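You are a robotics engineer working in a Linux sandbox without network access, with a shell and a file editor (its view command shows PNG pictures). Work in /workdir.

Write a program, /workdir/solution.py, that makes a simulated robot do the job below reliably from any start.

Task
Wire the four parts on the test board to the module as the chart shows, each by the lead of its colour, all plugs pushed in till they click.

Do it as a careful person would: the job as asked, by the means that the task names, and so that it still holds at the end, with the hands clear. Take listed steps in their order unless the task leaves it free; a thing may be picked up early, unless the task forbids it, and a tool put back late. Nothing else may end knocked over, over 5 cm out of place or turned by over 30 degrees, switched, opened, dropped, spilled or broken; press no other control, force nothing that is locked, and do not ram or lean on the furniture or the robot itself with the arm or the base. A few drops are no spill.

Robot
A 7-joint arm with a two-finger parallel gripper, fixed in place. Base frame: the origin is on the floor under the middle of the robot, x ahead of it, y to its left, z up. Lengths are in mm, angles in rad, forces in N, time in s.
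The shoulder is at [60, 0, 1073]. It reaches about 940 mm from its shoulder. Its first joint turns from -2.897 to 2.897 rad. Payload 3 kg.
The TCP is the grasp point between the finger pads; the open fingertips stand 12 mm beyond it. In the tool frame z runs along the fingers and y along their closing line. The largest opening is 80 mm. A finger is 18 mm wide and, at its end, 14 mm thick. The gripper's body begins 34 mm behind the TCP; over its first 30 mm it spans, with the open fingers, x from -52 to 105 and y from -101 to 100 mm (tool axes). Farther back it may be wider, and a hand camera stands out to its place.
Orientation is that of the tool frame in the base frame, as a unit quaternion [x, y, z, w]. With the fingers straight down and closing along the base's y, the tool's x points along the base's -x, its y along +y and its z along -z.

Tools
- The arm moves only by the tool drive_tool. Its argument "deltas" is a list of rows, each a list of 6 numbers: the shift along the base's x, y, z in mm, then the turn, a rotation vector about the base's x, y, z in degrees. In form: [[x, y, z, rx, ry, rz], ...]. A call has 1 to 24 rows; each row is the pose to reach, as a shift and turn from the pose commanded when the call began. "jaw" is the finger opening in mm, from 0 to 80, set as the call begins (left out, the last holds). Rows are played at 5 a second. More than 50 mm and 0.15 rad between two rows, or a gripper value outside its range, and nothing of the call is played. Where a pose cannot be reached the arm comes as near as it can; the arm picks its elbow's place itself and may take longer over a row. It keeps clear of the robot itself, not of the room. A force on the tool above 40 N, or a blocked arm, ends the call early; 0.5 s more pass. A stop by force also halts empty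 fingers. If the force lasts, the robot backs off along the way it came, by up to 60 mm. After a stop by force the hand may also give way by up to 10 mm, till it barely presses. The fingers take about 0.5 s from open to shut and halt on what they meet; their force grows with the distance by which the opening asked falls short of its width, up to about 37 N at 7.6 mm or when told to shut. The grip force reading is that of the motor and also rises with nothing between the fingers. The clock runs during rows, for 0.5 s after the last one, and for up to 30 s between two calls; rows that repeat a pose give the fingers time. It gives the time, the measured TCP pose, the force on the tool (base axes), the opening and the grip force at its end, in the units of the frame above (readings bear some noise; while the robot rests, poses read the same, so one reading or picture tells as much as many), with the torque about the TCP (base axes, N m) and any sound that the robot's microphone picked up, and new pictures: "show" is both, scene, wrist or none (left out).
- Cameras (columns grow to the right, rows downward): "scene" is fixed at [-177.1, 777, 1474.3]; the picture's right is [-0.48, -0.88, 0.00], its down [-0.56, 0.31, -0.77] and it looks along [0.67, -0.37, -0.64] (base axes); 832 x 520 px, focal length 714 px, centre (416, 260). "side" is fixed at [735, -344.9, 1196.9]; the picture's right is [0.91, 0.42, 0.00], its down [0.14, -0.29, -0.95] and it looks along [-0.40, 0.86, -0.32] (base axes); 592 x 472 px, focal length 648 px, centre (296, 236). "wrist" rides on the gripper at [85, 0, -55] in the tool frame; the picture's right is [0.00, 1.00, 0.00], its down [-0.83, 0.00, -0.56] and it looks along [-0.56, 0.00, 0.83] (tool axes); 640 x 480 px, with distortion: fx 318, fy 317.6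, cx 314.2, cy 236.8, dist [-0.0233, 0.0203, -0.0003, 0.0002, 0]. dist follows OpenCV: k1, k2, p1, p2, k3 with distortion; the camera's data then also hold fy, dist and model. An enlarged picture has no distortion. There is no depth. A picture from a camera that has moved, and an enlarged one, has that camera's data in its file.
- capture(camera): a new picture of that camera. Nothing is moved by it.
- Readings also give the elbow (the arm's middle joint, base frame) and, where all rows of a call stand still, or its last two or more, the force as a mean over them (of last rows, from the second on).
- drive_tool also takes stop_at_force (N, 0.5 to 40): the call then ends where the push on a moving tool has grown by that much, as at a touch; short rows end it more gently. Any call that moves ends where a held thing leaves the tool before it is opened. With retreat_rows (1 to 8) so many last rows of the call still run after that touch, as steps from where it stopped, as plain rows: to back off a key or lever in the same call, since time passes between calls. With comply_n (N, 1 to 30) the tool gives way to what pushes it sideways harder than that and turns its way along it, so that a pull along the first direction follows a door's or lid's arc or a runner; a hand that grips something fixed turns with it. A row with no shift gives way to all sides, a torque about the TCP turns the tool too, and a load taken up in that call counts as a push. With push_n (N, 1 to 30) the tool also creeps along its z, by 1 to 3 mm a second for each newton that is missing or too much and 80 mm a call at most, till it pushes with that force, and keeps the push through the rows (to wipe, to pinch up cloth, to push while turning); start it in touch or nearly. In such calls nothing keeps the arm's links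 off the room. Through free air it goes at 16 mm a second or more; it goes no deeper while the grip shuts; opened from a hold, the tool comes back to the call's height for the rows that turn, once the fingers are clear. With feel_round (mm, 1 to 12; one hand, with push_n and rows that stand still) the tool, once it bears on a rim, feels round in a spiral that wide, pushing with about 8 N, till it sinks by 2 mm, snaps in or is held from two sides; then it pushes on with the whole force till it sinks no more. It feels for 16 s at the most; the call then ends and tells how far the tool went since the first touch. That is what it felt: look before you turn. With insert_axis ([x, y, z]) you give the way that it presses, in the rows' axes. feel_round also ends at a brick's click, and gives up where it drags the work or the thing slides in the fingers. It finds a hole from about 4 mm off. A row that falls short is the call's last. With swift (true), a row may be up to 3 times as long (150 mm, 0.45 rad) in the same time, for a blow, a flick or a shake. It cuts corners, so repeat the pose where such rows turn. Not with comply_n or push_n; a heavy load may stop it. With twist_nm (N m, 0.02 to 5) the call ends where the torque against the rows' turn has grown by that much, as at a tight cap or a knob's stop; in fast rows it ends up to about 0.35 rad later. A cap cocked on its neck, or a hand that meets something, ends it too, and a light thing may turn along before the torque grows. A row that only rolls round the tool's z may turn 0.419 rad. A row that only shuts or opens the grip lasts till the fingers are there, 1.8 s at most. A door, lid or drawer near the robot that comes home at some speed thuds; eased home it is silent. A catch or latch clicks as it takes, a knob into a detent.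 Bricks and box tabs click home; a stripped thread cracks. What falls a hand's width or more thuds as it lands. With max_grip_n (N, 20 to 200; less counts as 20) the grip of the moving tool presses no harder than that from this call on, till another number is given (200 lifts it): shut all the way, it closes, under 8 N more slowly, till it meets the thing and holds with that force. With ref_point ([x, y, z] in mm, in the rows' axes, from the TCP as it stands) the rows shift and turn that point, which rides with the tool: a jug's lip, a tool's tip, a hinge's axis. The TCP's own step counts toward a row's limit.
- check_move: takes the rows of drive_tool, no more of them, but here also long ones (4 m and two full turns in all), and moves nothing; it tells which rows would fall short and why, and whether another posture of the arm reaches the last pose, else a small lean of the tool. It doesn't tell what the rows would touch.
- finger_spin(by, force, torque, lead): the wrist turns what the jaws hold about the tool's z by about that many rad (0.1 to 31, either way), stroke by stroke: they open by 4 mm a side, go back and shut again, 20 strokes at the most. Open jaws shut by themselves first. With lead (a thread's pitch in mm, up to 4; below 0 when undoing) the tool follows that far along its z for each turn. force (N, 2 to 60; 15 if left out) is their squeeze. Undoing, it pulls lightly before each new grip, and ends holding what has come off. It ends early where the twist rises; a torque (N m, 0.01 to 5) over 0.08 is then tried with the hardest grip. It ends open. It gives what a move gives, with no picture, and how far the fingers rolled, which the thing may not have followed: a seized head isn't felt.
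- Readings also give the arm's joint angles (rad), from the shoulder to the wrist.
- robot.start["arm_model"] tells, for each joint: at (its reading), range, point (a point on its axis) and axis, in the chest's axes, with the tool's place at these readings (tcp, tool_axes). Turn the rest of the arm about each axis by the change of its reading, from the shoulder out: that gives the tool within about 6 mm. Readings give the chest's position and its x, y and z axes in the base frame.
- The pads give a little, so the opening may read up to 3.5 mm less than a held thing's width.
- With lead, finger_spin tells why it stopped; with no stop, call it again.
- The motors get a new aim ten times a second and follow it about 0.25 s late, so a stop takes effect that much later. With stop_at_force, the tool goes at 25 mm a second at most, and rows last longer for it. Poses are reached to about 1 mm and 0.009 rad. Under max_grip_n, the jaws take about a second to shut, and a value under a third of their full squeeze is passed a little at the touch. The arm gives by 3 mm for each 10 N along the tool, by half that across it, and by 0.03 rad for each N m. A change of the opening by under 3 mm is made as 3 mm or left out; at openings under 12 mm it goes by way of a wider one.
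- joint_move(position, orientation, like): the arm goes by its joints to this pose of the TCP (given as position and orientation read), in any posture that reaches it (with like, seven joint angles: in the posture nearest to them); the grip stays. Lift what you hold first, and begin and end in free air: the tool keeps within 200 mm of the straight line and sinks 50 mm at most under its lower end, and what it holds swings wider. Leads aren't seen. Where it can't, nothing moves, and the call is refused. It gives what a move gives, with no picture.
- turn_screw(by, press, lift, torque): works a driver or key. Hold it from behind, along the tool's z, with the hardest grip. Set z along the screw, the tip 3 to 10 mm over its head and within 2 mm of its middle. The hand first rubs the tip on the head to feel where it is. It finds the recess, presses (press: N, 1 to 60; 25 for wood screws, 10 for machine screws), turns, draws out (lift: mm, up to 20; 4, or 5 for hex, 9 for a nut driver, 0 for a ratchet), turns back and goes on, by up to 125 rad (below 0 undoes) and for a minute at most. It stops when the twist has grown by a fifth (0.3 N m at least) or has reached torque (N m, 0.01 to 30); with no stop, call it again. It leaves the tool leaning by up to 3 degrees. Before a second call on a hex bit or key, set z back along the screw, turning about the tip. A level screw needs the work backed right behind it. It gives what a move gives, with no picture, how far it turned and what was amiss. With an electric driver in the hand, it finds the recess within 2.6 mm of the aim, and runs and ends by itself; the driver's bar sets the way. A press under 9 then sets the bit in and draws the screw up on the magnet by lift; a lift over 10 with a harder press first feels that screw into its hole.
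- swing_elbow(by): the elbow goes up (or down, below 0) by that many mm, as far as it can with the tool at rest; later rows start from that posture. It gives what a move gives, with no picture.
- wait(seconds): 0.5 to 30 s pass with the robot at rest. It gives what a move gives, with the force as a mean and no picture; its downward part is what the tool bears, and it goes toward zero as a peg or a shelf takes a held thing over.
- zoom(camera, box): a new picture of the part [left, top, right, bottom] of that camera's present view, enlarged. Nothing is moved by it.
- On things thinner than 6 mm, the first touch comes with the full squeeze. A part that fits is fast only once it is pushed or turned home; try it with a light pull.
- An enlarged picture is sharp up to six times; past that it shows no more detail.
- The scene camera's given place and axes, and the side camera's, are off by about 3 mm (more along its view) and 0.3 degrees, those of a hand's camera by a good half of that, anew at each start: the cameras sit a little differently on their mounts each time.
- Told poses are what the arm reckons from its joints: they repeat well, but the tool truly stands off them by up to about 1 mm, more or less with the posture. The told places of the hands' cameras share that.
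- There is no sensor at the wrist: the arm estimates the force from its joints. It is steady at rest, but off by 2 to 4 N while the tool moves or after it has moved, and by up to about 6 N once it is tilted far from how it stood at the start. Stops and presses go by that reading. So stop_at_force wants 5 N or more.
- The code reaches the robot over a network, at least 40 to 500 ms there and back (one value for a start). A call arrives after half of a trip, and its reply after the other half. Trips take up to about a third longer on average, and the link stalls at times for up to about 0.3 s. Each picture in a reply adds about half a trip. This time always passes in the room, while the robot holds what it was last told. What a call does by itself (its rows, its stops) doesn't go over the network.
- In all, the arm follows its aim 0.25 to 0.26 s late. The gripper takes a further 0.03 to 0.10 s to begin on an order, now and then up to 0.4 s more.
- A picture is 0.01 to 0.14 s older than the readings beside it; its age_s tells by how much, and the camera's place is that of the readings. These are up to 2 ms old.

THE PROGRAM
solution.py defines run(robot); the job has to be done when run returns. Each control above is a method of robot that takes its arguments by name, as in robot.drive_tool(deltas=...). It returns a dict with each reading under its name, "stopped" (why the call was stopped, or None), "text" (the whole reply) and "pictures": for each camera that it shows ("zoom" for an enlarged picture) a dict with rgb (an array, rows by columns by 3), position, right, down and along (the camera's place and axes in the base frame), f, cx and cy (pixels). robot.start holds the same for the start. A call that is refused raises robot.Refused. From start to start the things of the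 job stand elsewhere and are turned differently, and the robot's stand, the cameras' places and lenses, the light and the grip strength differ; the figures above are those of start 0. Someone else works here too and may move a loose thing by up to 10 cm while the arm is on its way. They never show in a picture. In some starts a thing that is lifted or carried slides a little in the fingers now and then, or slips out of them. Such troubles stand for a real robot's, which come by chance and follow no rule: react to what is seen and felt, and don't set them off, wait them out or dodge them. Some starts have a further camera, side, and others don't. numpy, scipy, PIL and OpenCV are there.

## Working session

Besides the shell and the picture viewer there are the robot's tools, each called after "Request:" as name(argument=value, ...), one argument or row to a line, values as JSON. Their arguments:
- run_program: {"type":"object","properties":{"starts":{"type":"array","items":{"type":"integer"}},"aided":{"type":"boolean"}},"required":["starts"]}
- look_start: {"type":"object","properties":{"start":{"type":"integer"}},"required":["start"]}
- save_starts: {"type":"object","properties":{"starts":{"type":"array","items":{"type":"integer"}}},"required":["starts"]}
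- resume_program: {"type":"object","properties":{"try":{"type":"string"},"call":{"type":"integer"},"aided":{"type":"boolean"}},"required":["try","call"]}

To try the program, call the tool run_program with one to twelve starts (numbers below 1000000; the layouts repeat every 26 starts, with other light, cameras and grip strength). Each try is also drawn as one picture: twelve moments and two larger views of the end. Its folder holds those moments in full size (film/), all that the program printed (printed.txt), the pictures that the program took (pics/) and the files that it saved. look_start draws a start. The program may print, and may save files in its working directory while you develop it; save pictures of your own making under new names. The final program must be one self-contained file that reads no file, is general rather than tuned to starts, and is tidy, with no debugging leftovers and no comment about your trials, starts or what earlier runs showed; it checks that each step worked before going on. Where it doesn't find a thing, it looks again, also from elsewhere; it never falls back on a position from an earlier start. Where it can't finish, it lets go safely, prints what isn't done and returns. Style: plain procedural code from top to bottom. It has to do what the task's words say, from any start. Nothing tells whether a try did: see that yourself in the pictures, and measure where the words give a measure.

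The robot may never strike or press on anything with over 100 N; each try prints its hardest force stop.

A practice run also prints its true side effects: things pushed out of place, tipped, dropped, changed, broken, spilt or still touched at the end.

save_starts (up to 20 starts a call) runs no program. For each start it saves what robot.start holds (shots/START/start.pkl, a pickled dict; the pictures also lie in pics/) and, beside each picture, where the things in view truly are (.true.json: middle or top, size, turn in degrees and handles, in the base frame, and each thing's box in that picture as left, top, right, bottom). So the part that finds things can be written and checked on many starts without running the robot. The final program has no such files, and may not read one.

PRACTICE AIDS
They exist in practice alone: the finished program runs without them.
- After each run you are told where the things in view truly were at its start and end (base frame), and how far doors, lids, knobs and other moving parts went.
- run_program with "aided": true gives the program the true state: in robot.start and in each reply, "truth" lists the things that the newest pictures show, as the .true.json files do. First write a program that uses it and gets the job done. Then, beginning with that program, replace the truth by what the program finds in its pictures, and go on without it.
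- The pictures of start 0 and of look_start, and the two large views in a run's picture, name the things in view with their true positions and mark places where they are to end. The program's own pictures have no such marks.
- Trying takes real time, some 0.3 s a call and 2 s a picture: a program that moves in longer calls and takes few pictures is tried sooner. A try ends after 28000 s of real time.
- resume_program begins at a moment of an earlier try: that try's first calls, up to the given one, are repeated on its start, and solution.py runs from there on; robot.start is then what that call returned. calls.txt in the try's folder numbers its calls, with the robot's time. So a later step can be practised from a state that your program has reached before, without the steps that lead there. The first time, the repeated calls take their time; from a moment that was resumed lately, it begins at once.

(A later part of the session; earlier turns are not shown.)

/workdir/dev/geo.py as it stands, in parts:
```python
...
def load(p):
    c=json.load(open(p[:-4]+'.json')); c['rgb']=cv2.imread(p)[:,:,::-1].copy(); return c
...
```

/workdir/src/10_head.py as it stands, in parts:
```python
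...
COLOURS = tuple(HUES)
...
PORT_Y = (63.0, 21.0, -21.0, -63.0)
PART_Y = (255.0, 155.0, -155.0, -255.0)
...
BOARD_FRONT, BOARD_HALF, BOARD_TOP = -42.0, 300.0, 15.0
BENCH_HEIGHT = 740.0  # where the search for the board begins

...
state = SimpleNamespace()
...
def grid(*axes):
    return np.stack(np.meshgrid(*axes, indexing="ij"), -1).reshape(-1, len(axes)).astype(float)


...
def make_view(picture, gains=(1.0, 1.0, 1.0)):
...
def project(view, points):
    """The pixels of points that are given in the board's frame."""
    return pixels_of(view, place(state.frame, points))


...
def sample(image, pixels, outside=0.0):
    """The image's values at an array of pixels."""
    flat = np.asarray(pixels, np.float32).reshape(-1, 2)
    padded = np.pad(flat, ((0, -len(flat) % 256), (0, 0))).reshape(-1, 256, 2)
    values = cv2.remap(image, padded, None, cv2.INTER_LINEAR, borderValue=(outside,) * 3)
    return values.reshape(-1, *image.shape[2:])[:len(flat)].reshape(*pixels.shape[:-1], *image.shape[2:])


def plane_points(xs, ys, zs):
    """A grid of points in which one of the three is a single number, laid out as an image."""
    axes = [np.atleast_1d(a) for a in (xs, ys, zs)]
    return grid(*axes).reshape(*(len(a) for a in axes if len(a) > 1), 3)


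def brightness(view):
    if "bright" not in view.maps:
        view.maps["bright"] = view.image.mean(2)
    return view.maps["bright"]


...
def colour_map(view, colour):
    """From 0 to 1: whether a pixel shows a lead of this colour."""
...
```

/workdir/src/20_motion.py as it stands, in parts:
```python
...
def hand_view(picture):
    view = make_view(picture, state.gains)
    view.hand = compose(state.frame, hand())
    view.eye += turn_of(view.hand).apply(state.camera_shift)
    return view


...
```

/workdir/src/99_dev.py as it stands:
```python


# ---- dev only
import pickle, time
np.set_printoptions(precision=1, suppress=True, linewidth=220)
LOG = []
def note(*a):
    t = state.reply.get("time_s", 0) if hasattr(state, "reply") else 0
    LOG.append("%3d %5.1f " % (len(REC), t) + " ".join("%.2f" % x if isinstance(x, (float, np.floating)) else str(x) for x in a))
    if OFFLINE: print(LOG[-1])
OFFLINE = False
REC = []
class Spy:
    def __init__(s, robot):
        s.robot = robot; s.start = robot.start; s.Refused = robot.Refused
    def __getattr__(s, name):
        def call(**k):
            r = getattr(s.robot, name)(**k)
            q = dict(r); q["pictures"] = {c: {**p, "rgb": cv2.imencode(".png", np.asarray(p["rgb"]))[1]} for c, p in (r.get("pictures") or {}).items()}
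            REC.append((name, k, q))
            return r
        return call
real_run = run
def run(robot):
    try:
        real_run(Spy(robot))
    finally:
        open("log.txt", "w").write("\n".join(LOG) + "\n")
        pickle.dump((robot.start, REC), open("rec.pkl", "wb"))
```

Request:
run_program(
  starts=[1,3,7,10,15,21,24,25],
)

```text
start 1: the program crashed; ended at 9 s after 7 calls; force stops 0; side effects: none; picture: runs/008_start1/film.png
truly, at the start (base frame, mm): red lead middle [246.0, 537.0, 744.0]; red plug middle [355.0, 537.0, 747.0], turned -104.0 degrees; red plug middle [344.0, 489.0, 747.0], turned -103.0 degrees; blue lead middle [447.0, 274.0, 743.0]; blue plug middle [356.0, 334.0, 747.0], turned 69.0 degrees; blue plug middle [338.0, 288.0, 747.0], turned 69.0 degrees; yellow lead middle [228.0, 517.0, 745.0]; yellow plug middle [295.0, 431.0, 747.0], turned -153.0 degrees; yellow plug middle [251.0, 411.0, 747.0], turned -155.0 degrees; green lead middle [574.0, 326.0, 743.0]; green plug middle [484.0, 392.0, 747.0], turned 75.0 degrees; green plug middle [471.0, 343.0, 747.0], turned 75.0 degrees
truly, at the end (base frame, mm): red lead middle [246.0, 537.0, 744.0]; red plug middle [355.0, 537.0, 747.0], turned -104.0 degrees; red plug middle [344.0, 489.0, 747.0], turned -103.0 degrees; blue lead middle [447.0, 274.0, 743.0]; blue plug middle [356.0, 334.0, 747.0], turned 69.0 degrees; blue plug middle [338.0, 288.0, 747.0], turned 69.0 degrees; yellow lead middle [228.0, 517.0, 745.0]; yellow plug middle [295.0, 431.0, 747.0], turned -153.0 degrees; yellow plug middle [251.0, 411.0, 747.0], turned -155.0 degrees; green lead middle [574.0, 326.0, 743.0]; green plug middle [484.0, 392.0, 747.0], turned 75.0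 degrees; green plug middle [471.0, 343.0, 747.0], turned 75.0 degrees; wiring chart middle [737.0, 645.0, 873.0], turned -55.0 degrees
Traceback (most recent call last):
  File "solution.py", line 630, in run
    real_run(Spy(robot))
    ~~~~~~~~^^^^^^^^^^^^
  File "solution.py", line 599, in run
    S += [(v, y, project(v, p)) for y, p in zip(ys, seen)]
                                            ~~~^^^^^^^^^^
TypeError: 'NoneType' object is not iterable

start 3: the program ran to its end; ended at 18 s after 23 calls; force stops 0; side effects: none; picture: runs/008_start3/film.png
truly, at the start (base frame, mm): red lead middle [386.0, 554.0, 743.0]; red plug middle [488.0, 515.0, 747.0], turned -124.0 degrees; red plug middle [460.0, 473.0, 747.0], turned -124.0 degrees; blue lead middle [586.0, 168.0, 743.0]; blue plug middle [539.0, 267.0, 747.0], turned 39.0 degrees; blue plug middle [500.0, 235.0, 747.0], turned 39.0 degrees; yellow lead middle [337.0, 426.0, 743.0]; yellow plug middle [431.0, 371.0, 747.0], turned -134.0 degrees; yellow plug middle [396.0, 335.0, 747.0], turned -134.0 degrees; green lead middle [653.0, 292.0, 743.0]; green plug middle [599.0, 387.0, 747.0], turned 43.0 degrees; green plug middle [562.0, 353.0, 747.0], turned 43.0 degrees
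truly, at the end (base frame, mm): red lead middle [386.0, 554.0, 743.0]; red plug middle [488.0, 515.0, 747.0], turned -124.0 degrees; red plug middle [460.0, 473.0, 747.0], turned -124.0 degrees; blue lead middle [586.0, 168.0, 743.0]; blue plug middle [539.0, 267.0, 747.0], turned 39.0 degrees; blue plug middle [500.0, 235.0, 747.0], turned 39.0 degrees; yellow lead middle [337.0, 426.0, 743.0]; yellow plug middle [431.0, 371.0, 747.0], turned -134.0 degrees; yellow plug middle [396.0, 335.0, 747.0], turned -134.0 degrees; green lead middle [653.0, 292.0, 743.0]; green plug middle [599.0, 387.0, 747.0], turned 43.0 degrees; green plug middle [562.0, 353.0, 747.0], turned 43.0 degrees; insulating tape middle [1121.0, 385.0, 749.0], turned -45.0 degrees; wiring chart middle [764.0, 718.0, 873.0], turned -42.0 degrees
[621.9 480.3 740.4  45. ] 0.2787232850246305 [ 1.1  0.8 -0.1]
-150 [(-130, True), (-120, True), (-110, True), (220, True)]
0 [(-130, True), (-120, True), (-110, True), (220, True)]
150 [(-130, True), (-120, True), (-110, True), (220, True)]

start 7: the program ran to its end; ended at 15 s after 23 calls; force stops 0; side effects: none; picture: runs/008_start7/film.png
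truly, at the start (base frame, mm): red lead middle [322.0, 600.0, 743.0]; red plug middle [416.0, 544.0, 747.0], turned -134.0 degrees; red plug middle [382.0, 508.0, 747.0], turned -134.0 degrees; blue lead middle [434.0, 255.0, 743.0]; blue plug middle [437.0, 364.0, 747.0], turned 11.0 degrees; blue plug middle [388.0, 355.0, 747.0], turned 11.0 degrees; yellow lead middle [267.0, 506.0, 743.0]; yellow plug middle [351.0, 437.0, 747.0], turned -143.0 degrees; yellow plug middle [312.0, 407.0, 747.0], turned -143.0 degrees; green lead middle [573.0, 388.0, 743.0]; green plug middle [514.0, 480.0, 747.0], turned 46.0 degrees; green plug middle [479.0, 444.0, 747.0], turned 46.0 degrees
truly, at the end (base frame, mm): red lead middle [322.0, 600.0, 743.0]; red plug middle [416.0, 544.0, 747.0], turned -134.0 degrees; red plug middle [382.0, 508.0, 747.0], turned -134.0 degrees; blue lead middle [434.0, 255.0, 743.0]; blue plug middle [437.0, 364.0, 747.0], turned 11.0 degrees; blue plug middle [388.0, 355.0, 747.0], turned 11.0 degrees; yellow lead middle [267.0, 506.0, 743.0]; yellow plug middle [351.0, 437.0, 747.0], turned -143.0 degrees; yellow plug middle [312.0, 407.0, 747.0], turned -143.0 degrees; green lead middle [573.0, 388.0, 743.0]; green plug middle [514.0, 480.0, 747.0], turned 46.0 degrees; green plug middle [479.0, 444.0, 747.0], turned 46.0 degrees; wiring chart middle [743.0, 738.0, 873.0], turned -51.0 degrees; insulating tape middle [1015.0, 491.0, 749.0], turned -45.0 degrees
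[515.2 586.3 740.5  45. ] 0.14475153362372556 [ 1.4 -0.5 -0.9]
-150 [(-130, True), (-120, True), (-110, True), (220, True)]
0 [(-130, True), (-120, True), (-110, True), (220, True)]
150 [(-130, True), (-120, True), (-110, True), (220, False)]

start 10: the program ran to its end; ended at 16 s after 23 calls; force stops 0; side effects: none; picture: runs/008_start10/film.png
truly, at the start (base frame, mm): red lead middle [281.0, 497.0, 743.0]; red plug middle [385.0, 463.0, 747.0], turned -121.0 degrees; red plug middle [359.0, 420.0, 747.0], turned -121.0 degrees; blue lead middle [457.0, 121.0, 743.0]; blue plug middle [427.0, 226.0, 747.0], turned 29.0 degrees; blue plug middle [383.0, 202.0, 747.0], turned 29.0 degrees; yellow lead middle [190.0, 437.0, 743.0]; yellow plug middle [297.0, 418.0, 747.0], turned -113.0 degrees; yellow plug middle [278.0, 372.0, 747.0], turned -113.0 degrees; green lead middle [503.0, 293.0, 743.0]; green plug middle [445.0, 385.0, 747.0], turned 46.0 degrees; green plug middle [410.0, 349.0, 747.0], turned 46.0 degrees
truly, at the end (base frame, mm): red lead middle [281.0, 497.0, 743.0]; red plug middle [385.0, 463.0, 747.0], turned -121.0 degrees; red plug middle [359.0, 420.0, 747.0], turned -121.0 degrees; blue lead middle [457.0, 121.0, 743.0]; blue plug middle [427.0, 226.0, 747.0], turned 29.0 degrees; blue plug middle [383.0, 202.0, 747.0], turned 29.0 degrees; yellow lead middle [190.0, 437.0, 743.0]; yellow plug middle [297.0, 418.0, 747.0], turned -113.0 degrees; yellow plug middle [278.0, 372.0, 747.0], turned -113.0 degrees; green lead middle [503.0, 293.0, 743.0]; green plug middle [445.0, 385.0, 747.0], turned 46.0 degrees; green plug middle [410.0, 349.0, 747.0], turned 46.0 degrees; insulating tape middle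 [1015.0, 350.0, 749.0], turned -45.0 degrees; wiring chart middle [597.0, 679.0, 873.0], turned -40.0 degrees
[516.1 444.4 740.6  44.9] 0.4591403490164404 [ 0.1 -0.6  0.4]
-150 [(-130, True), (-120, True), (-110, True), (220, True)]
0 [(-130, True), (-120, True), (-110, True), (220, True)]
150 [(-130, True), (-120, True), (-110, True), (220, True)]

start 15: the program crashed; ended at 9 s after 7 calls; force stops 0; side effects: none; picture: runs/008_start15/film.png
truly, at the start (base frame, mm): red lead middle [276.0, 556.0, 743.0]; red plug middle [367.0, 490.0, 747.0], turned -147.0 degrees; red plug middle [324.0, 463.0, 747.0], turned -147.0 degrees; blue lead middle [485.0, 191.0, 743.0]; blue plug middle [406.0, 265.0, 747.0], turned 59.0 degrees; blue plug middle [381.0, 223.0, 747.0], turned 61.0 degrees; yellow lead middle [221.0, 354.0, 743.0]; yellow plug middle [330.0, 354.0, 747.0], turned -104.0 degrees; yellow plug middle [318.0, 305.0, 747.0], turned -104.0 degrees; green lead middle [505.0, 278.0, 743.0]; green plug middle [441.0, 363.0, 747.0], turned 46.0 degrees; green plug middle [408.0, 328.0, 747.0], turned 52.0 degrees
truly, at the end (base frame, mm): red lead middle [276.0, 556.0, 743.0]; red plug middle [367.0, 490.0, 747.0], turned -147.0 degrees; red plug middle [324.0, 463.0, 747.0], turned -147.0 degrees; blue lead middle [485.0, 191.0, 743.0]; blue plug middle [406.0, 265.0, 747.0], turned 59.0 degrees; blue plug middle [381.0, 223.0, 747.0], turned 61.0 degrees; yellow lead middle [221.0, 354.0, 743.0]; yellow plug middle [330.0, 354.0, 747.0], turned -104.0 degrees; yellow plug middle [318.0, 305.0, 747.0], turned -104.0 degrees; green lead middle [505.0, 278.0, 743.0]; green plug middle [441.0, 363.0, 747.0], turned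 46.0 degrees; green plug middle [408.0, 328.0, 747.0], turned 52.0 degrees; wiring chart middle [642.0, 658.0, 873.0], turned -54.0 degrees
Traceback (most recent call last):
  File "solution.py", line 630, in run
    real_run(Spy(robot))
    ~~~~~~~~^^^^^^^^^^^^
  File "solution.py", line 599, in run
    S += [(v, y, project(v, p)) for y, p in zip(ys, seen)]
                                            ~~~^^^^^^^^^^
TypeError: 'NoneType' object is not iterable

start 21: the program ran to its end; ended at 18 s after 23 calls; force stops 0; side effects: none; picture: runs/008_start21/film.png
truly, at the start (base frame, mm): red lead middle [236.0, 561.0, 744.0]; red plug middle [338.0, 518.0, 747.0], turned -124.0 degrees; red plug middle [306.0, 479.0, 747.0], turned -127.0 degrees; blue lead middle [295.0, 221.0, 743.0]; blue plug middle [289.0, 330.0, 747.0], turned 16.0 degrees; blue plug middle [241.0, 316.0, 747.0], turned 16.0 degrees; yellow lead middle [203.0, 495.0, 744.0]; yellow plug middle [280.0, 419.0, 747.0], turned -146.0 degrees; yellow plug middle [239.0, 392.0, 747.0], turned -148.0 degrees; green lead middle [407.0, 338.0, 743.0]; green plug middle [396.0, 446.0, 747.0], turned 19.0 degrees; green plug middle [349.0, 430.0, 747.0], turned 19.0 degrees
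truly, at the end (base frame, mm): red lead middle [236.0, 561.0, 744.0]; red plug middle [338.0, 518.0, 747.0], turned -124.0 degrees; red plug middle [306.0, 479.0, 747.0], turned -127.0 degrees; blue lead middle [295.0, 221.0, 743.0]; blue plug middle [289.0, 330.0, 747.0], turned 16.0 degrees; blue plug middle [241.0, 316.0, 747.0], turned 16.0 degrees; yellow lead middle [203.0, 495.0, 744.0]; yellow plug middle [280.0, 419.0, 747.0], turned -146.0 degrees; yellow plug middle [239.0, 392.0, 747.0], turned -148.0 degrees; green lead middle [407.0, 338.0, 743.0]; green plug middle [396.0, 446.0, 747.0], turned 19.0 degrees; green plug middle [349.0, 430.0, 747.0], turned 19.0 degrees; wiring chart middle [596.0, 746.0, 873.0], turned -48.0 degrees; insulating tape middle [944.0, 421.0, 749.0], turned -45.0 degrees
[444.4 515.7 740.3  45. ] 0.1012163723035291 [ 0.   0.7 -1.3]
-150 [(-130, True), (-120, True), (-110, True), (220, True)]
0 [(-130, True), (-120, True), (-110, True), (220, True)]
150 [(-130, True), (-120, True), (-110, True), (220, False)]

start 24: the program ran to its end; ended at 17 s after 23 calls; force stops 0; side effects: none; picture: runs/008_start24/film.png
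truly, at the start (base frame, mm): red lead middle [364.0, 540.0, 743.0]; red plug middle [443.0, 460.0, 747.0], turned -156.0 degrees; red plug middle [397.0, 440.0, 747.0], turned -156.0 degrees; blue lead middle [492.0, 133.0, 743.0]; blue plug middle [494.0, 242.0, 747.0], turned 12.0 degrees; blue plug middle [445.0, 231.0, 747.0], turned 12.0 degrees; yellow lead middle [309.0, 419.0, 743.0]; yellow plug middle [395.0, 351.0, 747.0], turned -142.0 degrees; yellow plug middle [355.0, 320.0, 747.0], turned -142.0 degrees; green lead middle [544.0, 317.0, 743.0]; green plug middle [478.0, 404.0, 747.0], turned 50.0 degrees; green plug middle [446.0, 366.0, 747.0], turned 50.0 degrees
truly, at the end (base frame, mm): red lead middle [364.0, 540.0, 743.0]; red plug middle [443.0, 460.0, 747.0], turned -156.0 degrees; red plug middle [397.0, 440.0, 747.0], turned -156.0 degrees; blue lead middle [492.0, 133.0, 743.0]; blue plug middle [494.0, 242.0, 747.0], turned 12.0 degrees; blue plug middle [445.0, 231.0, 747.0], turned 12.0 degrees; yellow lead middle [309.0, 419.0, 743.0]; yellow plug middle [395.0, 351.0, 747.0], turned -142.0 degrees; yellow plug middle [355.0, 320.0, 747.0], turned -142.0 degrees; green lead middle [544.0, 317.0, 743.0]; green plug middle [478.0, 404.0, 747.0], turned 50.0 degrees; green plug middle [446.0, 366.0, 747.0], turned 50.0 degrees; wiring chart middle [765.0, 637.0, 873.0], turned -53.0 degrees; insulating tape middle [1085.0, 350.0, 749.0], turned -45.0 degrees
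[586.5 444.7 741.1  45.1] 0.3090122922439578 [ 0.3 -1.1 -0.3]
-150 [(-130, True), (-120, True), (-110, True), (220, True)]
0 [(-130, True), (-120, True), (-110, True), (220, True)]
150 [(-130, True), (-120, True), (-110, True), (220, True)]

start 25: the program ran to its end; ended at 20 s after 23 calls; force stops 0; side effects: none; picture: runs/008_start25/film.png
truly, at the start (base frame, mm): red lead middle [372.0, 631.0, 743.0]; red plug middle [443.0, 543.0, 747.0], turned -172.0 degrees; red plug middle [393.0, 536.0, 747.0], turned -172.0 degrees; blue lead middle [605.0, 197.0, 743.0]; blue plug middle [570.0, 300.0, 747.0], turned 32.0 degrees; blue plug middle [528.0, 274.0, 747.0], turned 31.0 degrees; yellow lead middle [313.0, 539.0, 743.0]; yellow plug middle [388.0, 460.0, 747.0], turned -150.0 degrees; yellow plug middle [345.0, 435.0, 747.0], turned -150.0 degrees; green lead middle [604.0, 377.0, 743.0]; green plug middle [543.0, 468.0, 747.0], turned 47.0 degrees; green plug middle [509.0, 431.0, 747.0], turned 47.0 degrees
truly, at the end (base frame, mm): red lead middle [372.0, 631.0, 743.0]; red plug middle [443.0, 543.0, 747.0], turned -172.0 degrees; red plug middle [393.0, 536.0, 747.0], turned -172.0 degrees; blue lead middle [605.0, 197.0, 743.0]; blue plug middle [570.0, 300.0, 747.0], turned 32.0 degrees; blue plug middle [528.0, 274.0, 747.0], turned 31.0 degrees; yellow lead middle [313.0, 539.0, 743.0]; yellow plug middle [388.0, 460.0, 747.0], turned -150.0 degrees; yellow plug middle [345.0, 435.0, 747.0], turned -150.0 degrees; green lead middle [604.0, 377.0, 743.0]; green plug middle [543.0, 468.0, 747.0], turned 47.0 degrees; green plug middle [509.0, 431.0, 747.0], turned 47.0 degrees; insulating tape middle [1085.0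, 421.0, 749.0], turned -45.0 degrees; wiring chart middle [693.0, 760.0, 873.0], turned -38.0 degrees
[586.3 516.7 740.3  45.1] 0.3258818217849833 [-1.   0.5 -1.3]
-150 [(-130, True), (-120, True), (-110, True), (220, True)]
0 [(-130, True), (-120, True), (-110, True), (220, True)]
150 [(-130, True), (-120, True), (-110, True), (220, True)]
```

```bash
cd /workdir && cat > dev/lib.py <<'E'
import glob,pickle,sys,cv2,numpy as np
def source(extra=()):
    files=[f for f in sorted(glob.glob('/workdir/src/*.py')) if '99_' not in f]
    return '\n\n'.join(open(f).read() for f in files+list(extra))+open('/workdir/src/99_dev.py').read().split('real_run = run')[0]+'\nOFFLINE=True\n'
def rundir(k):
    return k if '/' in str(k) else glob.glob('/workdir/runs/%03d_*'%int(k))[0]
def load_rec(k):
    start,rec=pickle.load(open(rundir(k)+'/rec.pkl','rb'))
    for n,a,r in rec:
        for p in r['pictures'].values(): p['rgb']=cv2.imdecode(p['rgb'],1)
    return start,rec
class End(BaseException): pass
class Replay:
    class Refused(Exception): pass
    def __init__(s,k,stop=None):
        s.start,s.rec=load_rec(k);s.i=0;s.stop=stop or len(s.rec)
    def __getattr__(s,name):
        def call(**k):
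            if s.i>=s.stop: raise End()
            n,a,r=s.rec[s.i]
            if n!=name: print('replay differs at',s.i+1,n,name);raise End()
            s.i+=1;return r
        return call
def pics(k,calls):
    _,rec=load_rec(k);return [list(rec[c-1][2]['pictures'].values())[0]['rgb'] for c in calls]
def sheet(ims,cols=3,size=(640,480),out='/workdir/view/m.png',flip=True):
    ims=[cv2.resize(np.ascontiguousarray(np.clip(i,0,255).astype(np.uint8)[::-1,::-1] if flip else np.clip(i,0,255).astype(np.uint8)),size,interpolation=cv2.INTER_AREA) for i in ims]
    ims=[i if i.ndim==3 else np.dstack([i]*3) for i in ims]
    ims+=[ims[0]*0]*(-len(ims)%cols)
    cv2.imwrite(out,np.vstack([np.hstack(ims[i:i+cols]) for i in range(0,len(ims),cols)])[:,:,::-1])
E
cat > dev/show.py <<'E'
import sys;sys.path.insert(0,'/workdir/dev');from lib import *
# show.py cols width run:call,call ...
ims=[]
for a in sys.argv[3:]:
    k,c=a.split(':');ims+=pics(k,[int(x) for x in c.split(',')])
w=int(sys.argv[2]);sheet(ims,int(sys.argv[1]),(w,w*3//4))
E
ls runs; cat runs/008_start1/log.txt; grep -h check runs/*_start7/log.txt | tail -2; grep -h "camera shift" runs/*_start{3,15,21}/log.txt
```

```text
003_start0
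004_start0
005_start0
006_start0
007_start13
007_start16
007_start19
007_start20
007_start22
007_start4
008_start1
008_start10
008_start15
008_start21
008_start24
008_start25
008_start3
008_start7
  1   3.9    play 9 {'jaw': 80.0} -> [-120.     0.   379.4    0.3  -29.9   -0.2] F [-0.7 -0.7 -0.3] gap 80.10 None None
  4   6.6    play 8 {} -> [-120.4   -0.3  270.1   -0.3   20.     0.2] F [-1.3 -0.9 -1.1] gap 80.10 None None
  5   6.6 camera shift [-1.9 -0.8  1.1] -0.44 -1.92 0.49
  5   6.6 camera shift [-1.8 -0.8  1. ] -0.43 -1.90 0.49
  5   6.6 camera shift [-1.9 -0.8  5.1] -0.45 -1.94 -3.45
  5   6.6 camera shift [-1.9 -0.8  1.1] -0.44 -1.92 0.45
  6   8.8    play 6 {} -> [-44.9  -0.  106.   -0.1   0.1  -0.1] F [-1.7 -1.1  0.2] gap 80.10 None None
 22  13.8    check {'stopped': None, 'every row is in reach': ''}
 23  13.8    check {'stopped': None, 'would fall short': 'row 3, 4 (row 3: joint 7 at its end (1 is at the shoulder); short by 3.0 mm and 0.105 rad; another posture of the arm reaches the last pose)'}
  5   6.8 camera shift [ 1.2  0.9 -0.1] -0.09 1.63 -0.90
  5   6.8 camera shift [ 1.2  0.9 -0.2] -0.09 1.64 -0.85
  5   6.8 camera shift [1.1 0.8 0. ] -0.10 1.58 -0.96
  5   6.8 camera shift [ 1.1  0.8 -0.1] -0.10 1.61 -0.89
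  5   6.5 camera shift [ 2.5  0.  -2.2] 1.66 1.69 0.06
  5   6.5 camera shift [ 2.5 -0.  -2.2] 1.67 1.67 0.10
  5   6.5 camera shift [ 2.5 -0.  -2.1] 1.65 1.64 0.04
  5   6.5 camera shift [ 2.5  0.  -2.2] 1.66 1.67 0.08
  5   7.3 camera shift [ 0.   0.7 -1.3] -0.71 0.77 1.29
  5   7.3 camera shift [ 0.1  0.7 -1.4] -0.70 0.78 1.35
  5   7.3 camera shift [ 0.   0.7 -1.2] -0.71 0.73 1.21
  5   7.3 camera shift [ 0.   0.7 -1.3] -0.71 0.76 1.30
```

```bash
cd /workdir && sed -i "s#return k if '/' in str(k) else .*#a,b=str(k).split('_');return '/workdir/runs/%03d_start%s'%(int(a),b)#" dev/lib.py && python3 dev/show.py 3 640 8_1:7,2,3 8_15:7,2,3
```

```text
(no output)
```

View /workdir/view/m.png

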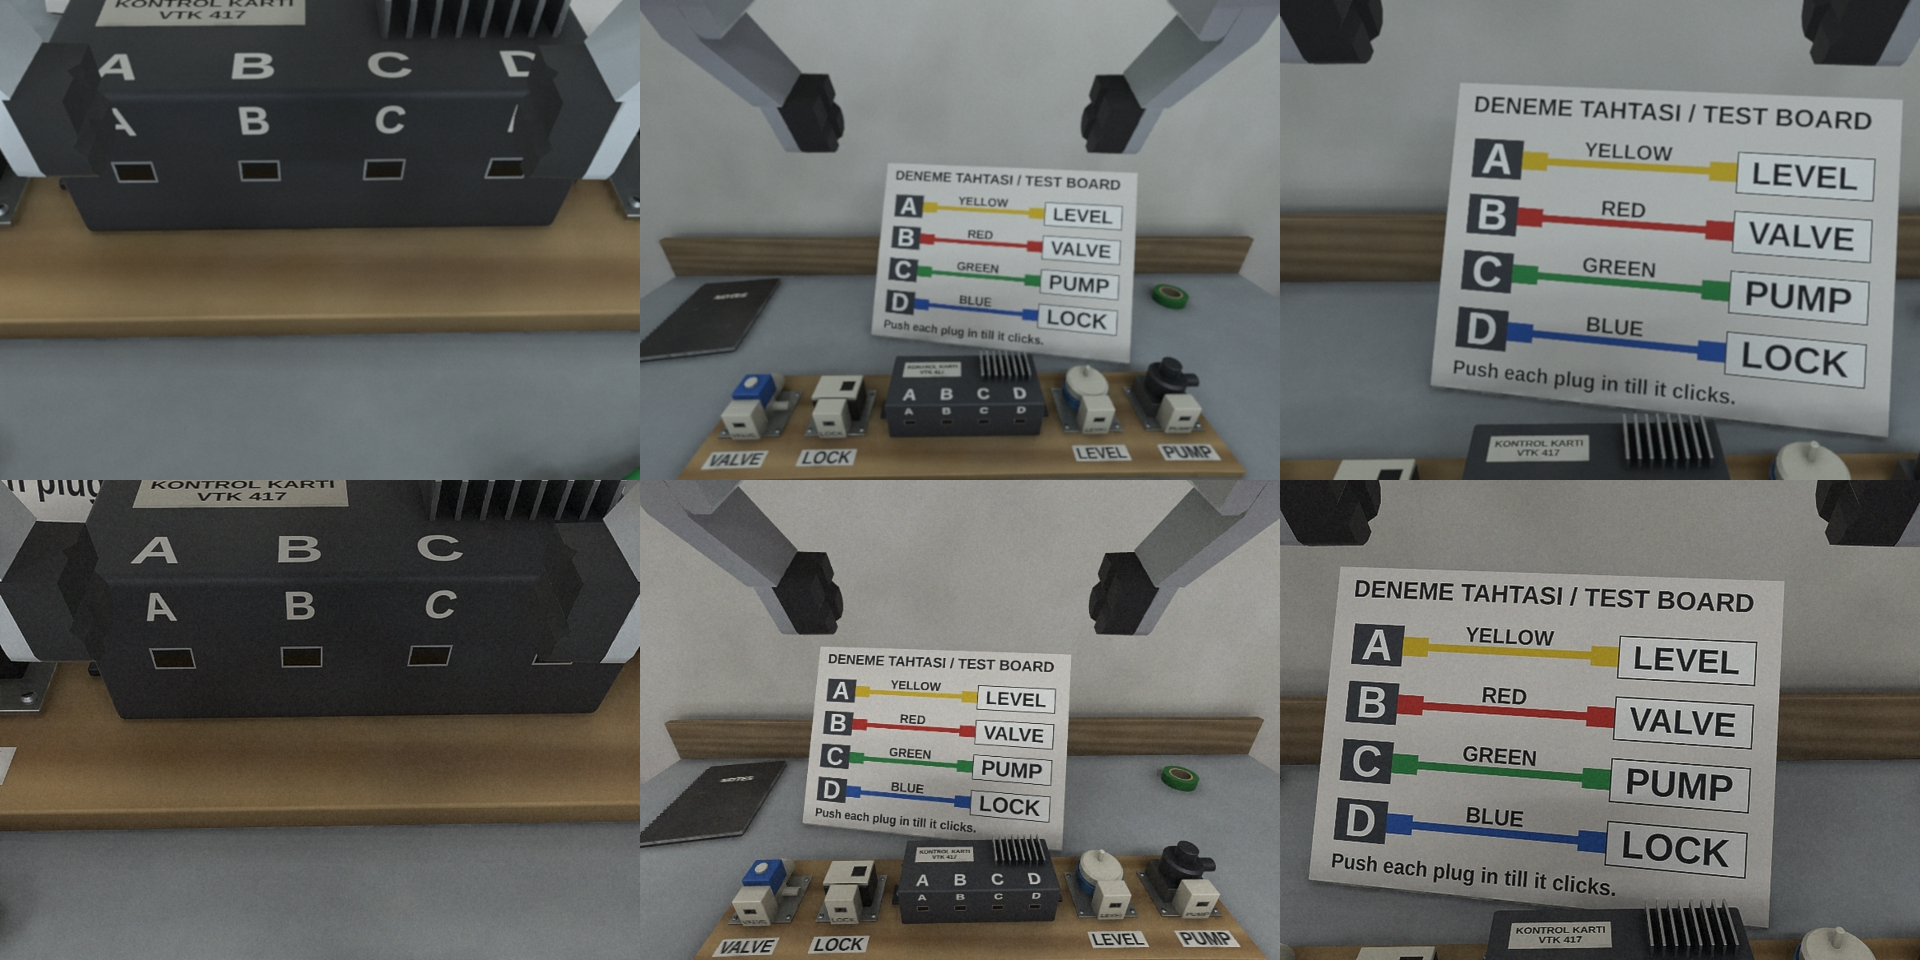

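```bash
cd /workdir && cat > src/40_chart.py <<'E'
# ---------------------------------------------------------------- the chart

def bars_in(view, colour):
    """The ends, left and right, of the longest straight strokes of a colour."""
    count, labels, stats, _ = cv2.connectedComponentsWithStats(np.uint8(colour_map(view, colour) > 0.5))
    left = project(view, [200, 10, 100]) - project(view, [200, 0, 100])
    bars = []
    for k in 1 + np.flatnonzero(stats[1:, cv2.CC_STAT_WIDTH] > 40):
        pixels = np.argwhere(labels == k)[:, ::-1]
        middle = pixels.mean(0)
        axes = np.linalg.eigh(np.cov(pixels.T))[1].T
        across, along = axes @ (pixels - middle).T
        if np.ptp(across) < 0.2 * np.ptp(along):
            ends = middle + np.outer([along.min() - 0.5, along.max() + 0.5], axes[1])
            bars.append(ends[np.argsort(-ends @ left)])
    return sorted(bars, key=lambda ends: -np.linalg.norm(ends[1] - ends[0]))[:3]


def chart_rows(view):
    """The colours from the top row down, and the map from (way along a bar, row) to pixels."""
    layout = grid(range(4), [0, 1])[:, ::-1].copy()
    down = project(view, [200, 0, 90]) - project(view, [200, 0, 100])
    for bars in itertools.product(*(bars_in(view, colour) for colour in COLOURS)):
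        order = np.argsort([ends.mean(0) @ down for ends in bars])
        ends = np.vstack([bars[i] for i in order])
        mapping = cv2.findHomography(layout, ends)[0]
        if mapping is not None and np.abs(cv2.perspectiveTransform(layout[None], mapping)[0] - ends).max() < 3:
            return [COLOURS[i] for i in order], mapping
    return None, None


def lettering(view, pixels):
    """The writing in a patch of the picture, cut out and brought to one size and contrast."""
    patch = sample(brightness(view), pixels)
    ink = np.abs(patch - np.median(np.r_[patch[0], patch[-1], patch[:, 0], patch[:, -1]]))
    rows, columns = np.nonzero(ink >= 0.6 * np.percentile(ink, 98))
    ink = cv2.resize(ink[rows.min():rows.max() + 1, columns.min():columns.max() + 1], (48, 16), interpolation=cv2.INTER_AREA)
    ink = cv2.GaussianBlur(ink, (0, 0), 0.8).ravel()
    return (ink - ink.mean()) / (np.linalg.norm(ink - ink.mean()) + 1e-6)


def pair_up(first, second):
    """For each lettering in first, the same one in second. None if that is not clear."""
    likeness = np.array(first) @ np.array(second).T
    partners = likeness.argmax(1)
    ranked = np.sort(likeness, 1)
    note("likeness", np.round(ranked[:, -1] * 100), np.round(ranked[:, -2] * 100), partners)
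    clear = len(set(partners)) == len(first) and (ranked[:, -1] > np.maximum(ranked[:, -2] + 0.08, 0.55)).all()
    return partners if clear else None


def chart_wiring(chart, board):
    """For each colour the y of its two sockets, by matching the chart's letters and words to the board's."""
    colours, mapping = chart_rows(chart)
    if colours is None:
        return None

    def on_chart(row, start, end):
        patch = grid(row + np.linspace(-0.27, 0.27, 40), np.linspace(start, end, 120))[:, ::-1]
        return lettering(chart, cv2.perspectiveTransform(patch.reshape(40, 120, 2).copy(), mapping))

    def on_board(xs, ys, z):
        return lettering(board, project(board, plane_points(np.linspace(*xs, 40), np.linspace(*ys, 120), z)))

    ports = pair_up([on_chart(row, -0.21, -0.03) for row in range(4)],
                    [on_board((30, 4), (y + 14, y - 14), MODULE_TOP) for y in PORT_Y])
    parts = pair_up([on_chart(row, 1.04, 1.61) for row in range(4)],
                    [on_board((-14, -29), (y + 29, y - 29), BOARD_TOP) for y in PART_Y])
    if ports is None or parts is None:
        return None
    return {colour: (PORT_Y[i], PART_Y[j]) for colour, i, j in zip(colours, ports, parts)}
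E
sed -i 's/^BENCH_HEIGHT/MODULE_TOP = 69.0\nBENCH_HEIGHT/' src/10_head.py
cat > dev/t5.py <<'E'
import sys;sys.path.insert(0,'/workdir/dev');from lib import *
exec(source())
import re
rows=[]
for s in (3,7,10,21,24,25):
    start,rec=load_rec(f'8_{s}')
    L=open(f'runs/008_start{s}/log.txt').read()
    fr=np.array(re.search(r'frame \[(.*?)\]',L).group(1).split(),float);state.frame=fr
    state.camera_shift=np.array(re.findall(r'shift \[(.*?)\]',L)[-1].split(),float)
    v=make_view(rec[4][2]['pictures']['wrist'])
    tab=np.median(sample(v.image,project(v,grid(np.arange(-250,-60,10),np.arange(-250,250,10),[0]))),0);state.gains=tab.mean()/tab
    state.reply=rec[0][2];full=hand_view(rec[1][2]['pictures']['wrist']);zm=hand_view(rec[2][2]['pictures']['zoom'])
    P=[];old=lettering
    def lettering(v,p):
        P.append(sample(brightness(v),p));return old(v,p)
    print(s,chart_wiring(full,full));rows.append(np.hstack(P));print(s,chart_wiring(zm,full));lettering=old
cv2.imwrite('view/m.png',np.vstack(rows))
E
python3 dev/t5.py
```

```text
  0   3.9 likeness [97. 97. 98. 98.] [-5. 64. 60. 68.] [0 1 2 3]
  0   3.9 likeness [ 33.   9. -16.  29.] [ 22.   6. -24.  26.] [2 3 3 2]
3 None
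  0   3.9 likeness [95. 95. 96. 97.] [-8. 64. 63. 66.] [0 1 2 3]
  0   3.9 likeness [ -7.   7. -34.  29.] [-15.  -6. -37.  29.] [2 3 1 1]
3 None
  0   3.7 likeness [98. 97. 98. 97.] [-15.  62.  57.  71.] [0 1 2 3]
  0   3.7 likeness [40.  5. 19. 27.] [ 17.   4. -15.  15.] [2 1 0 2]
7 None
  0   3.7 likeness [97. 96. 96. 96.] [-16.  62.  60.  69.] [0 1 2 3]
  0   3.7 likeness [27. 28. 43. 23.] [ 26.  -9. -35.  -3.] [1 0 0 0]
7 None
  0   4.0 likeness [97. 96. 95. 93.] [-5. 57. 55. 68.] [0 1 2 3]
  0   4.0 likeness [27. 15. 18.  9.] [ 12.  13. -14.   8.] [1 2 2 3]
10 None
  0   4.0 likeness [23. 42. 45. 52.] [-20.  19.  38.  15.] [0 1 3 3]
  0   4.0 likeness [27. -8. 17. 18.] [  9. -26. -14.   6.] [1 2 2 1]
10 None
  0   4.4 likeness [99. 96. 97. 98.] [-17.  69.  57.  69.] [0 1 2 3]
  0   4.4 likeness [31. 35. 63. 30.] [17.  6.  4. 15.] [3 3 3 2]
21 None
  0   4.4 likeness [97. 92. 97. 96.] [-18.  66.  63.  69.] [0 1 2 3]
  0   4.4 likeness [97. 36. 65. 30.] [11.  3.  8. 20.] [2 3 3 3]
21 None
24 NoneTraceback (most recent call last):
  File "/workdir/dev/t5.py", line 16, in <module>
    print(s,chart_wiring(full,full));rows.append(np.hstack(P));print(s,chart_wiring(zm,full));lettering=old
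                                                 ~~~~~~~~~^^^
    return _nx.concatenate(arrs, 1, dtype=dtype, casting=casting)
           ~~~~~~~~~~~~~~~^^^^^^^^^^^^^^^^^^^^^^^^^^^^^^^^^^^^^^^
ValueError: need at least one array to concatenate
```

View /workdir/view/m.png

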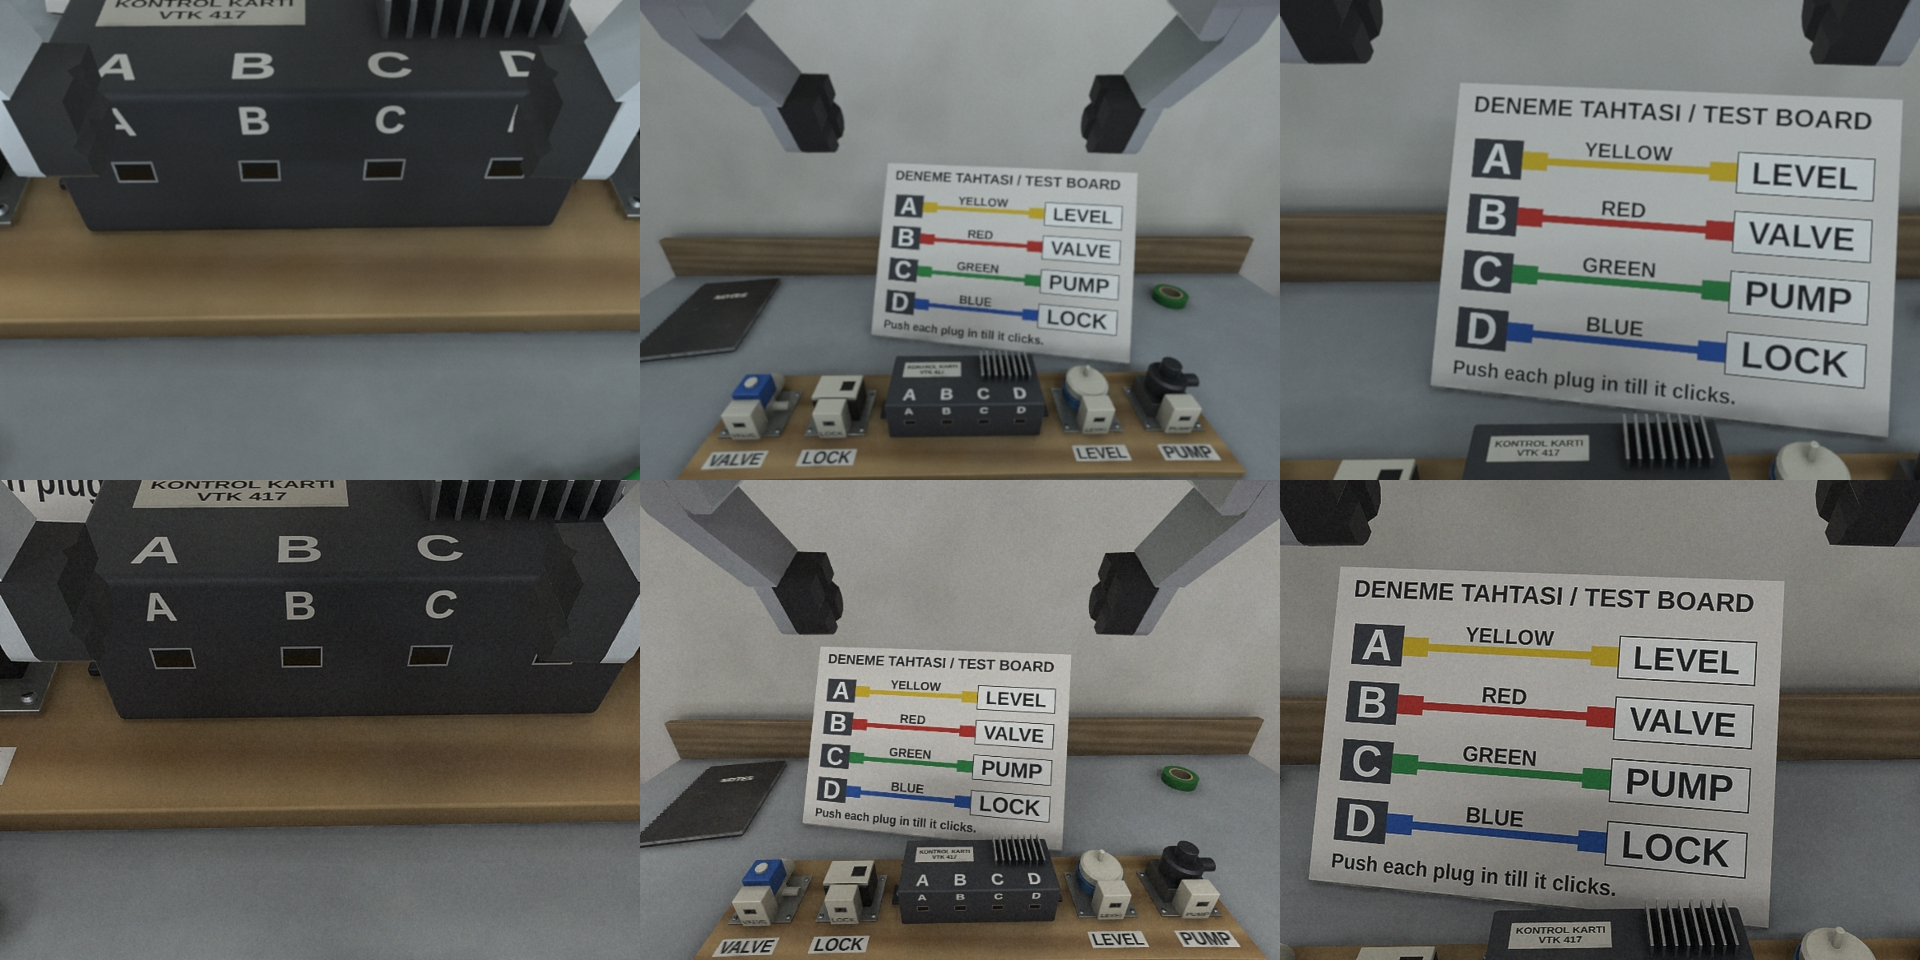

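```bash
cd /workdir && sed -i 's/;rows.append(np.hstack(P));/;rows+=[np.hstack(P[8:])] if P else [];/; s/np.vstack(rows))/cv2.resize(np.vstack(rows),None,fx=1.5,fy=1.5))/' dev/t5.py && python3 dev/t5.py | grep -v likeness; python3 dev/show.py 2 640 8_24:2,3 && mv view/m.png view/b.png; python3 dev/t5.py >/dev/null; python3 - <<'E'
import cv2,numpy as np
a=cv2.imread('/workdir/view/m.png');b=cv2.imread('/workdir/view/b.png');b=np.pad(b,((0,0),(0,a.shape[1]-b.shape[1]),(0,0)));cv2.imwrite('/workdir/view/m.png',np.vstack([a,b]))
E
```

```text
3 None
3 None
7 None
7 None
10 None
10 None
21 None
21 None
24 None
24 None
25 None
25 None[ WARN:0@0.907] global loadsave.cpp:1063 imwrite_ Unsupported depth image for selected encoder is fallbacked to CV_8U.
[ WARN:0@0.856] global loadsave.cpp:1063 imwrite_ Unsupported depth image for selected encoder is fallbacked to CV_8U.
```

View /workdir/view/m.png

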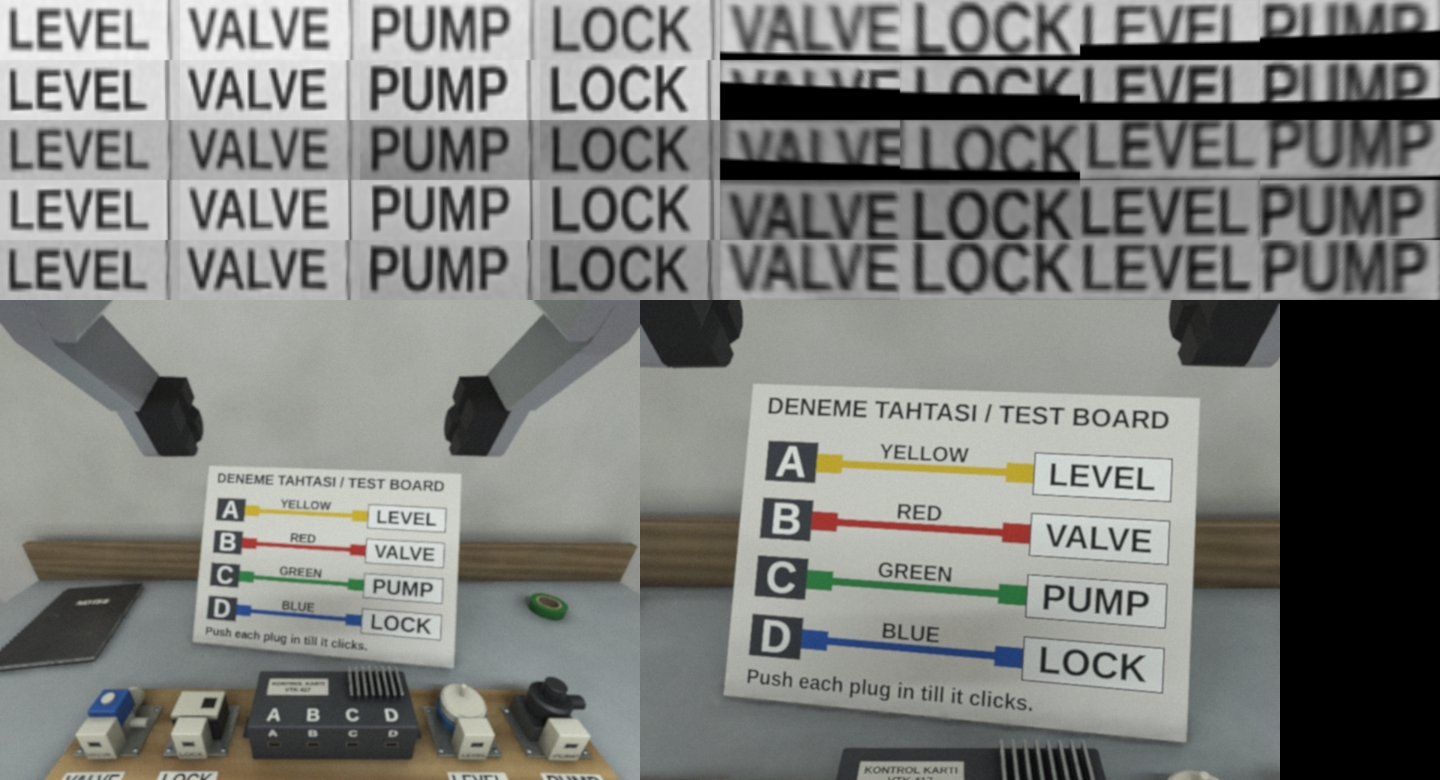

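```bash
cd /workdir && python3 - <<'E'
p='src/40_chart.py';s=open(p).read()
s=s.replace('patch = sample(brightness(view), pixels)','patch = sample(view.image[..., 0].copy(), pixels)')
s=s.replace('on_chart(row, 1.04, 1.61)','on_chart(row, 1.035, 1.59)').replace('on_board((-14, -29), (y + 29, y - 29), BOARD_TOP)','on_board((-12, -31), (y + 33, y - 33), BOARD_TOP)')
open(p,'w').write(s)
s=open('dev/t5.py').read()
s=s.replace("    P=[];","    state.reply=rec[3][2];ov=hand_view(rec[4][2]['pictures']['wrist'])\n    if s==24: print([np.array(bars_in(full,c)).reshape(-1,4) for c in COLOURS])\n    P=[];").replace('(full,full)','(full,ov)').replace('(zm,full)','(zm,ov)').replace('sample(brightness(v),p)','sample(v.image[...,0].copy(),p).astype(np.uint8)')
open('dev/t5.py','w').write(s)
E
python3 dev/t5.py
```

```text
  0   6.8 likeness [98. 96. 96. 98.] [-5. 65. 58. 72.] [0 1 2 3]
  0   6.8 likeness [ 4. 13. 16. 11.] [-1. -2. 13.  1.] [0 2 2 3]
3 None
  0   6.8 likeness [95. 95. 94. 97.] [-8. 64. 64. 71.] [0 1 2 3]
  0   6.8 likeness [16.  5.  5. 14.] [ 8.  2.  1. -2.] [1 3 3 3]
3 None
  0   6.2 likeness [98. 96. 99. 97.] [-6. 63. 54. 67.] [0 1 2 3]
  0   6.2 likeness [ 9.  3. 14. 14.] [5. 1. 9. 5.] [1 2 2 0]
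7 None
  0   6.2 likeness [98. 96. 98. 95.] [-7. 64. 58. 65.] [0 1 2 3]
  0   6.2 likeness [12. 22. 21. 21.] [ 9. 15. 10. 12.] [0 1 1 1]
7 None
  0   6.7 likeness [97. 94. 95. 98.] [-2. 64. 54. 70.] [0 1 2 3]
  0   6.7 likeness [ 7. 18. 18.  0.] [ 1.  6. 13.  0.] [1 0 2 0]
10 None
  0   6.7 likeness [20. 44. 48. 47.] [-18.  20.  37.  19.] [0 1 3 3]
  0   6.7 likeness [19. 13. 13.  1.] [-9.  3.  4.  0.] [1 1 1 0]
10 None
  0   7.3 likeness [98. 98. 99. 98.] [-7. 68. 54. 69.] [0 1 2 3]
  0   7.3 likeness [20. 20.  7. 14.] [ 9.  5. -2.  2.] [1 1 1 0]
21 None
  0   7.3 likeness [96. 97. 94. 97.] [-8. 64. 59. 69.] [0 1 2 3]
  0   7.3 likeness [ 8. 20. 17. 17.] [3. 4. 5. 2.] [1 1 1 1]
21 None
[array([[398.7, 236.6, 273.5, 228.8]]), array([[362.5, 200.4, 276.3, 194.1]]), array([[404.7, 169.9, 278.2, 158.8]]), array([[396.4, 269.4, 271.3, 263. ]])]
24 None
  0   6.8 likeness [93. 92. 94. 89.] [ 0. 58. 56. 68.] [0 1 2 3]
  0   6.8 likeness [ 1. 22. 14.  8.] [-0. -3.  6.  3.] [1 0 2 1]
24 None
  0   7.3 likeness [98. 95. 98. 98.] [-3. 68. 58. 61.] [0 1 2 3]
  0   7.3 likeness [17. 85. 18. 11.] [-4.  3.  4.  6.] [0 0 2 1]
25 None
  0   7.3 likeness [97. 95. 97. 96.] [-3. 66. 61. 61.] [0 1 2 3]
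  0   7.3 likeness [ 3.  4.  6. -1.] [-2. -2. -1. -3.] [1 1 1 0]
25 None
```

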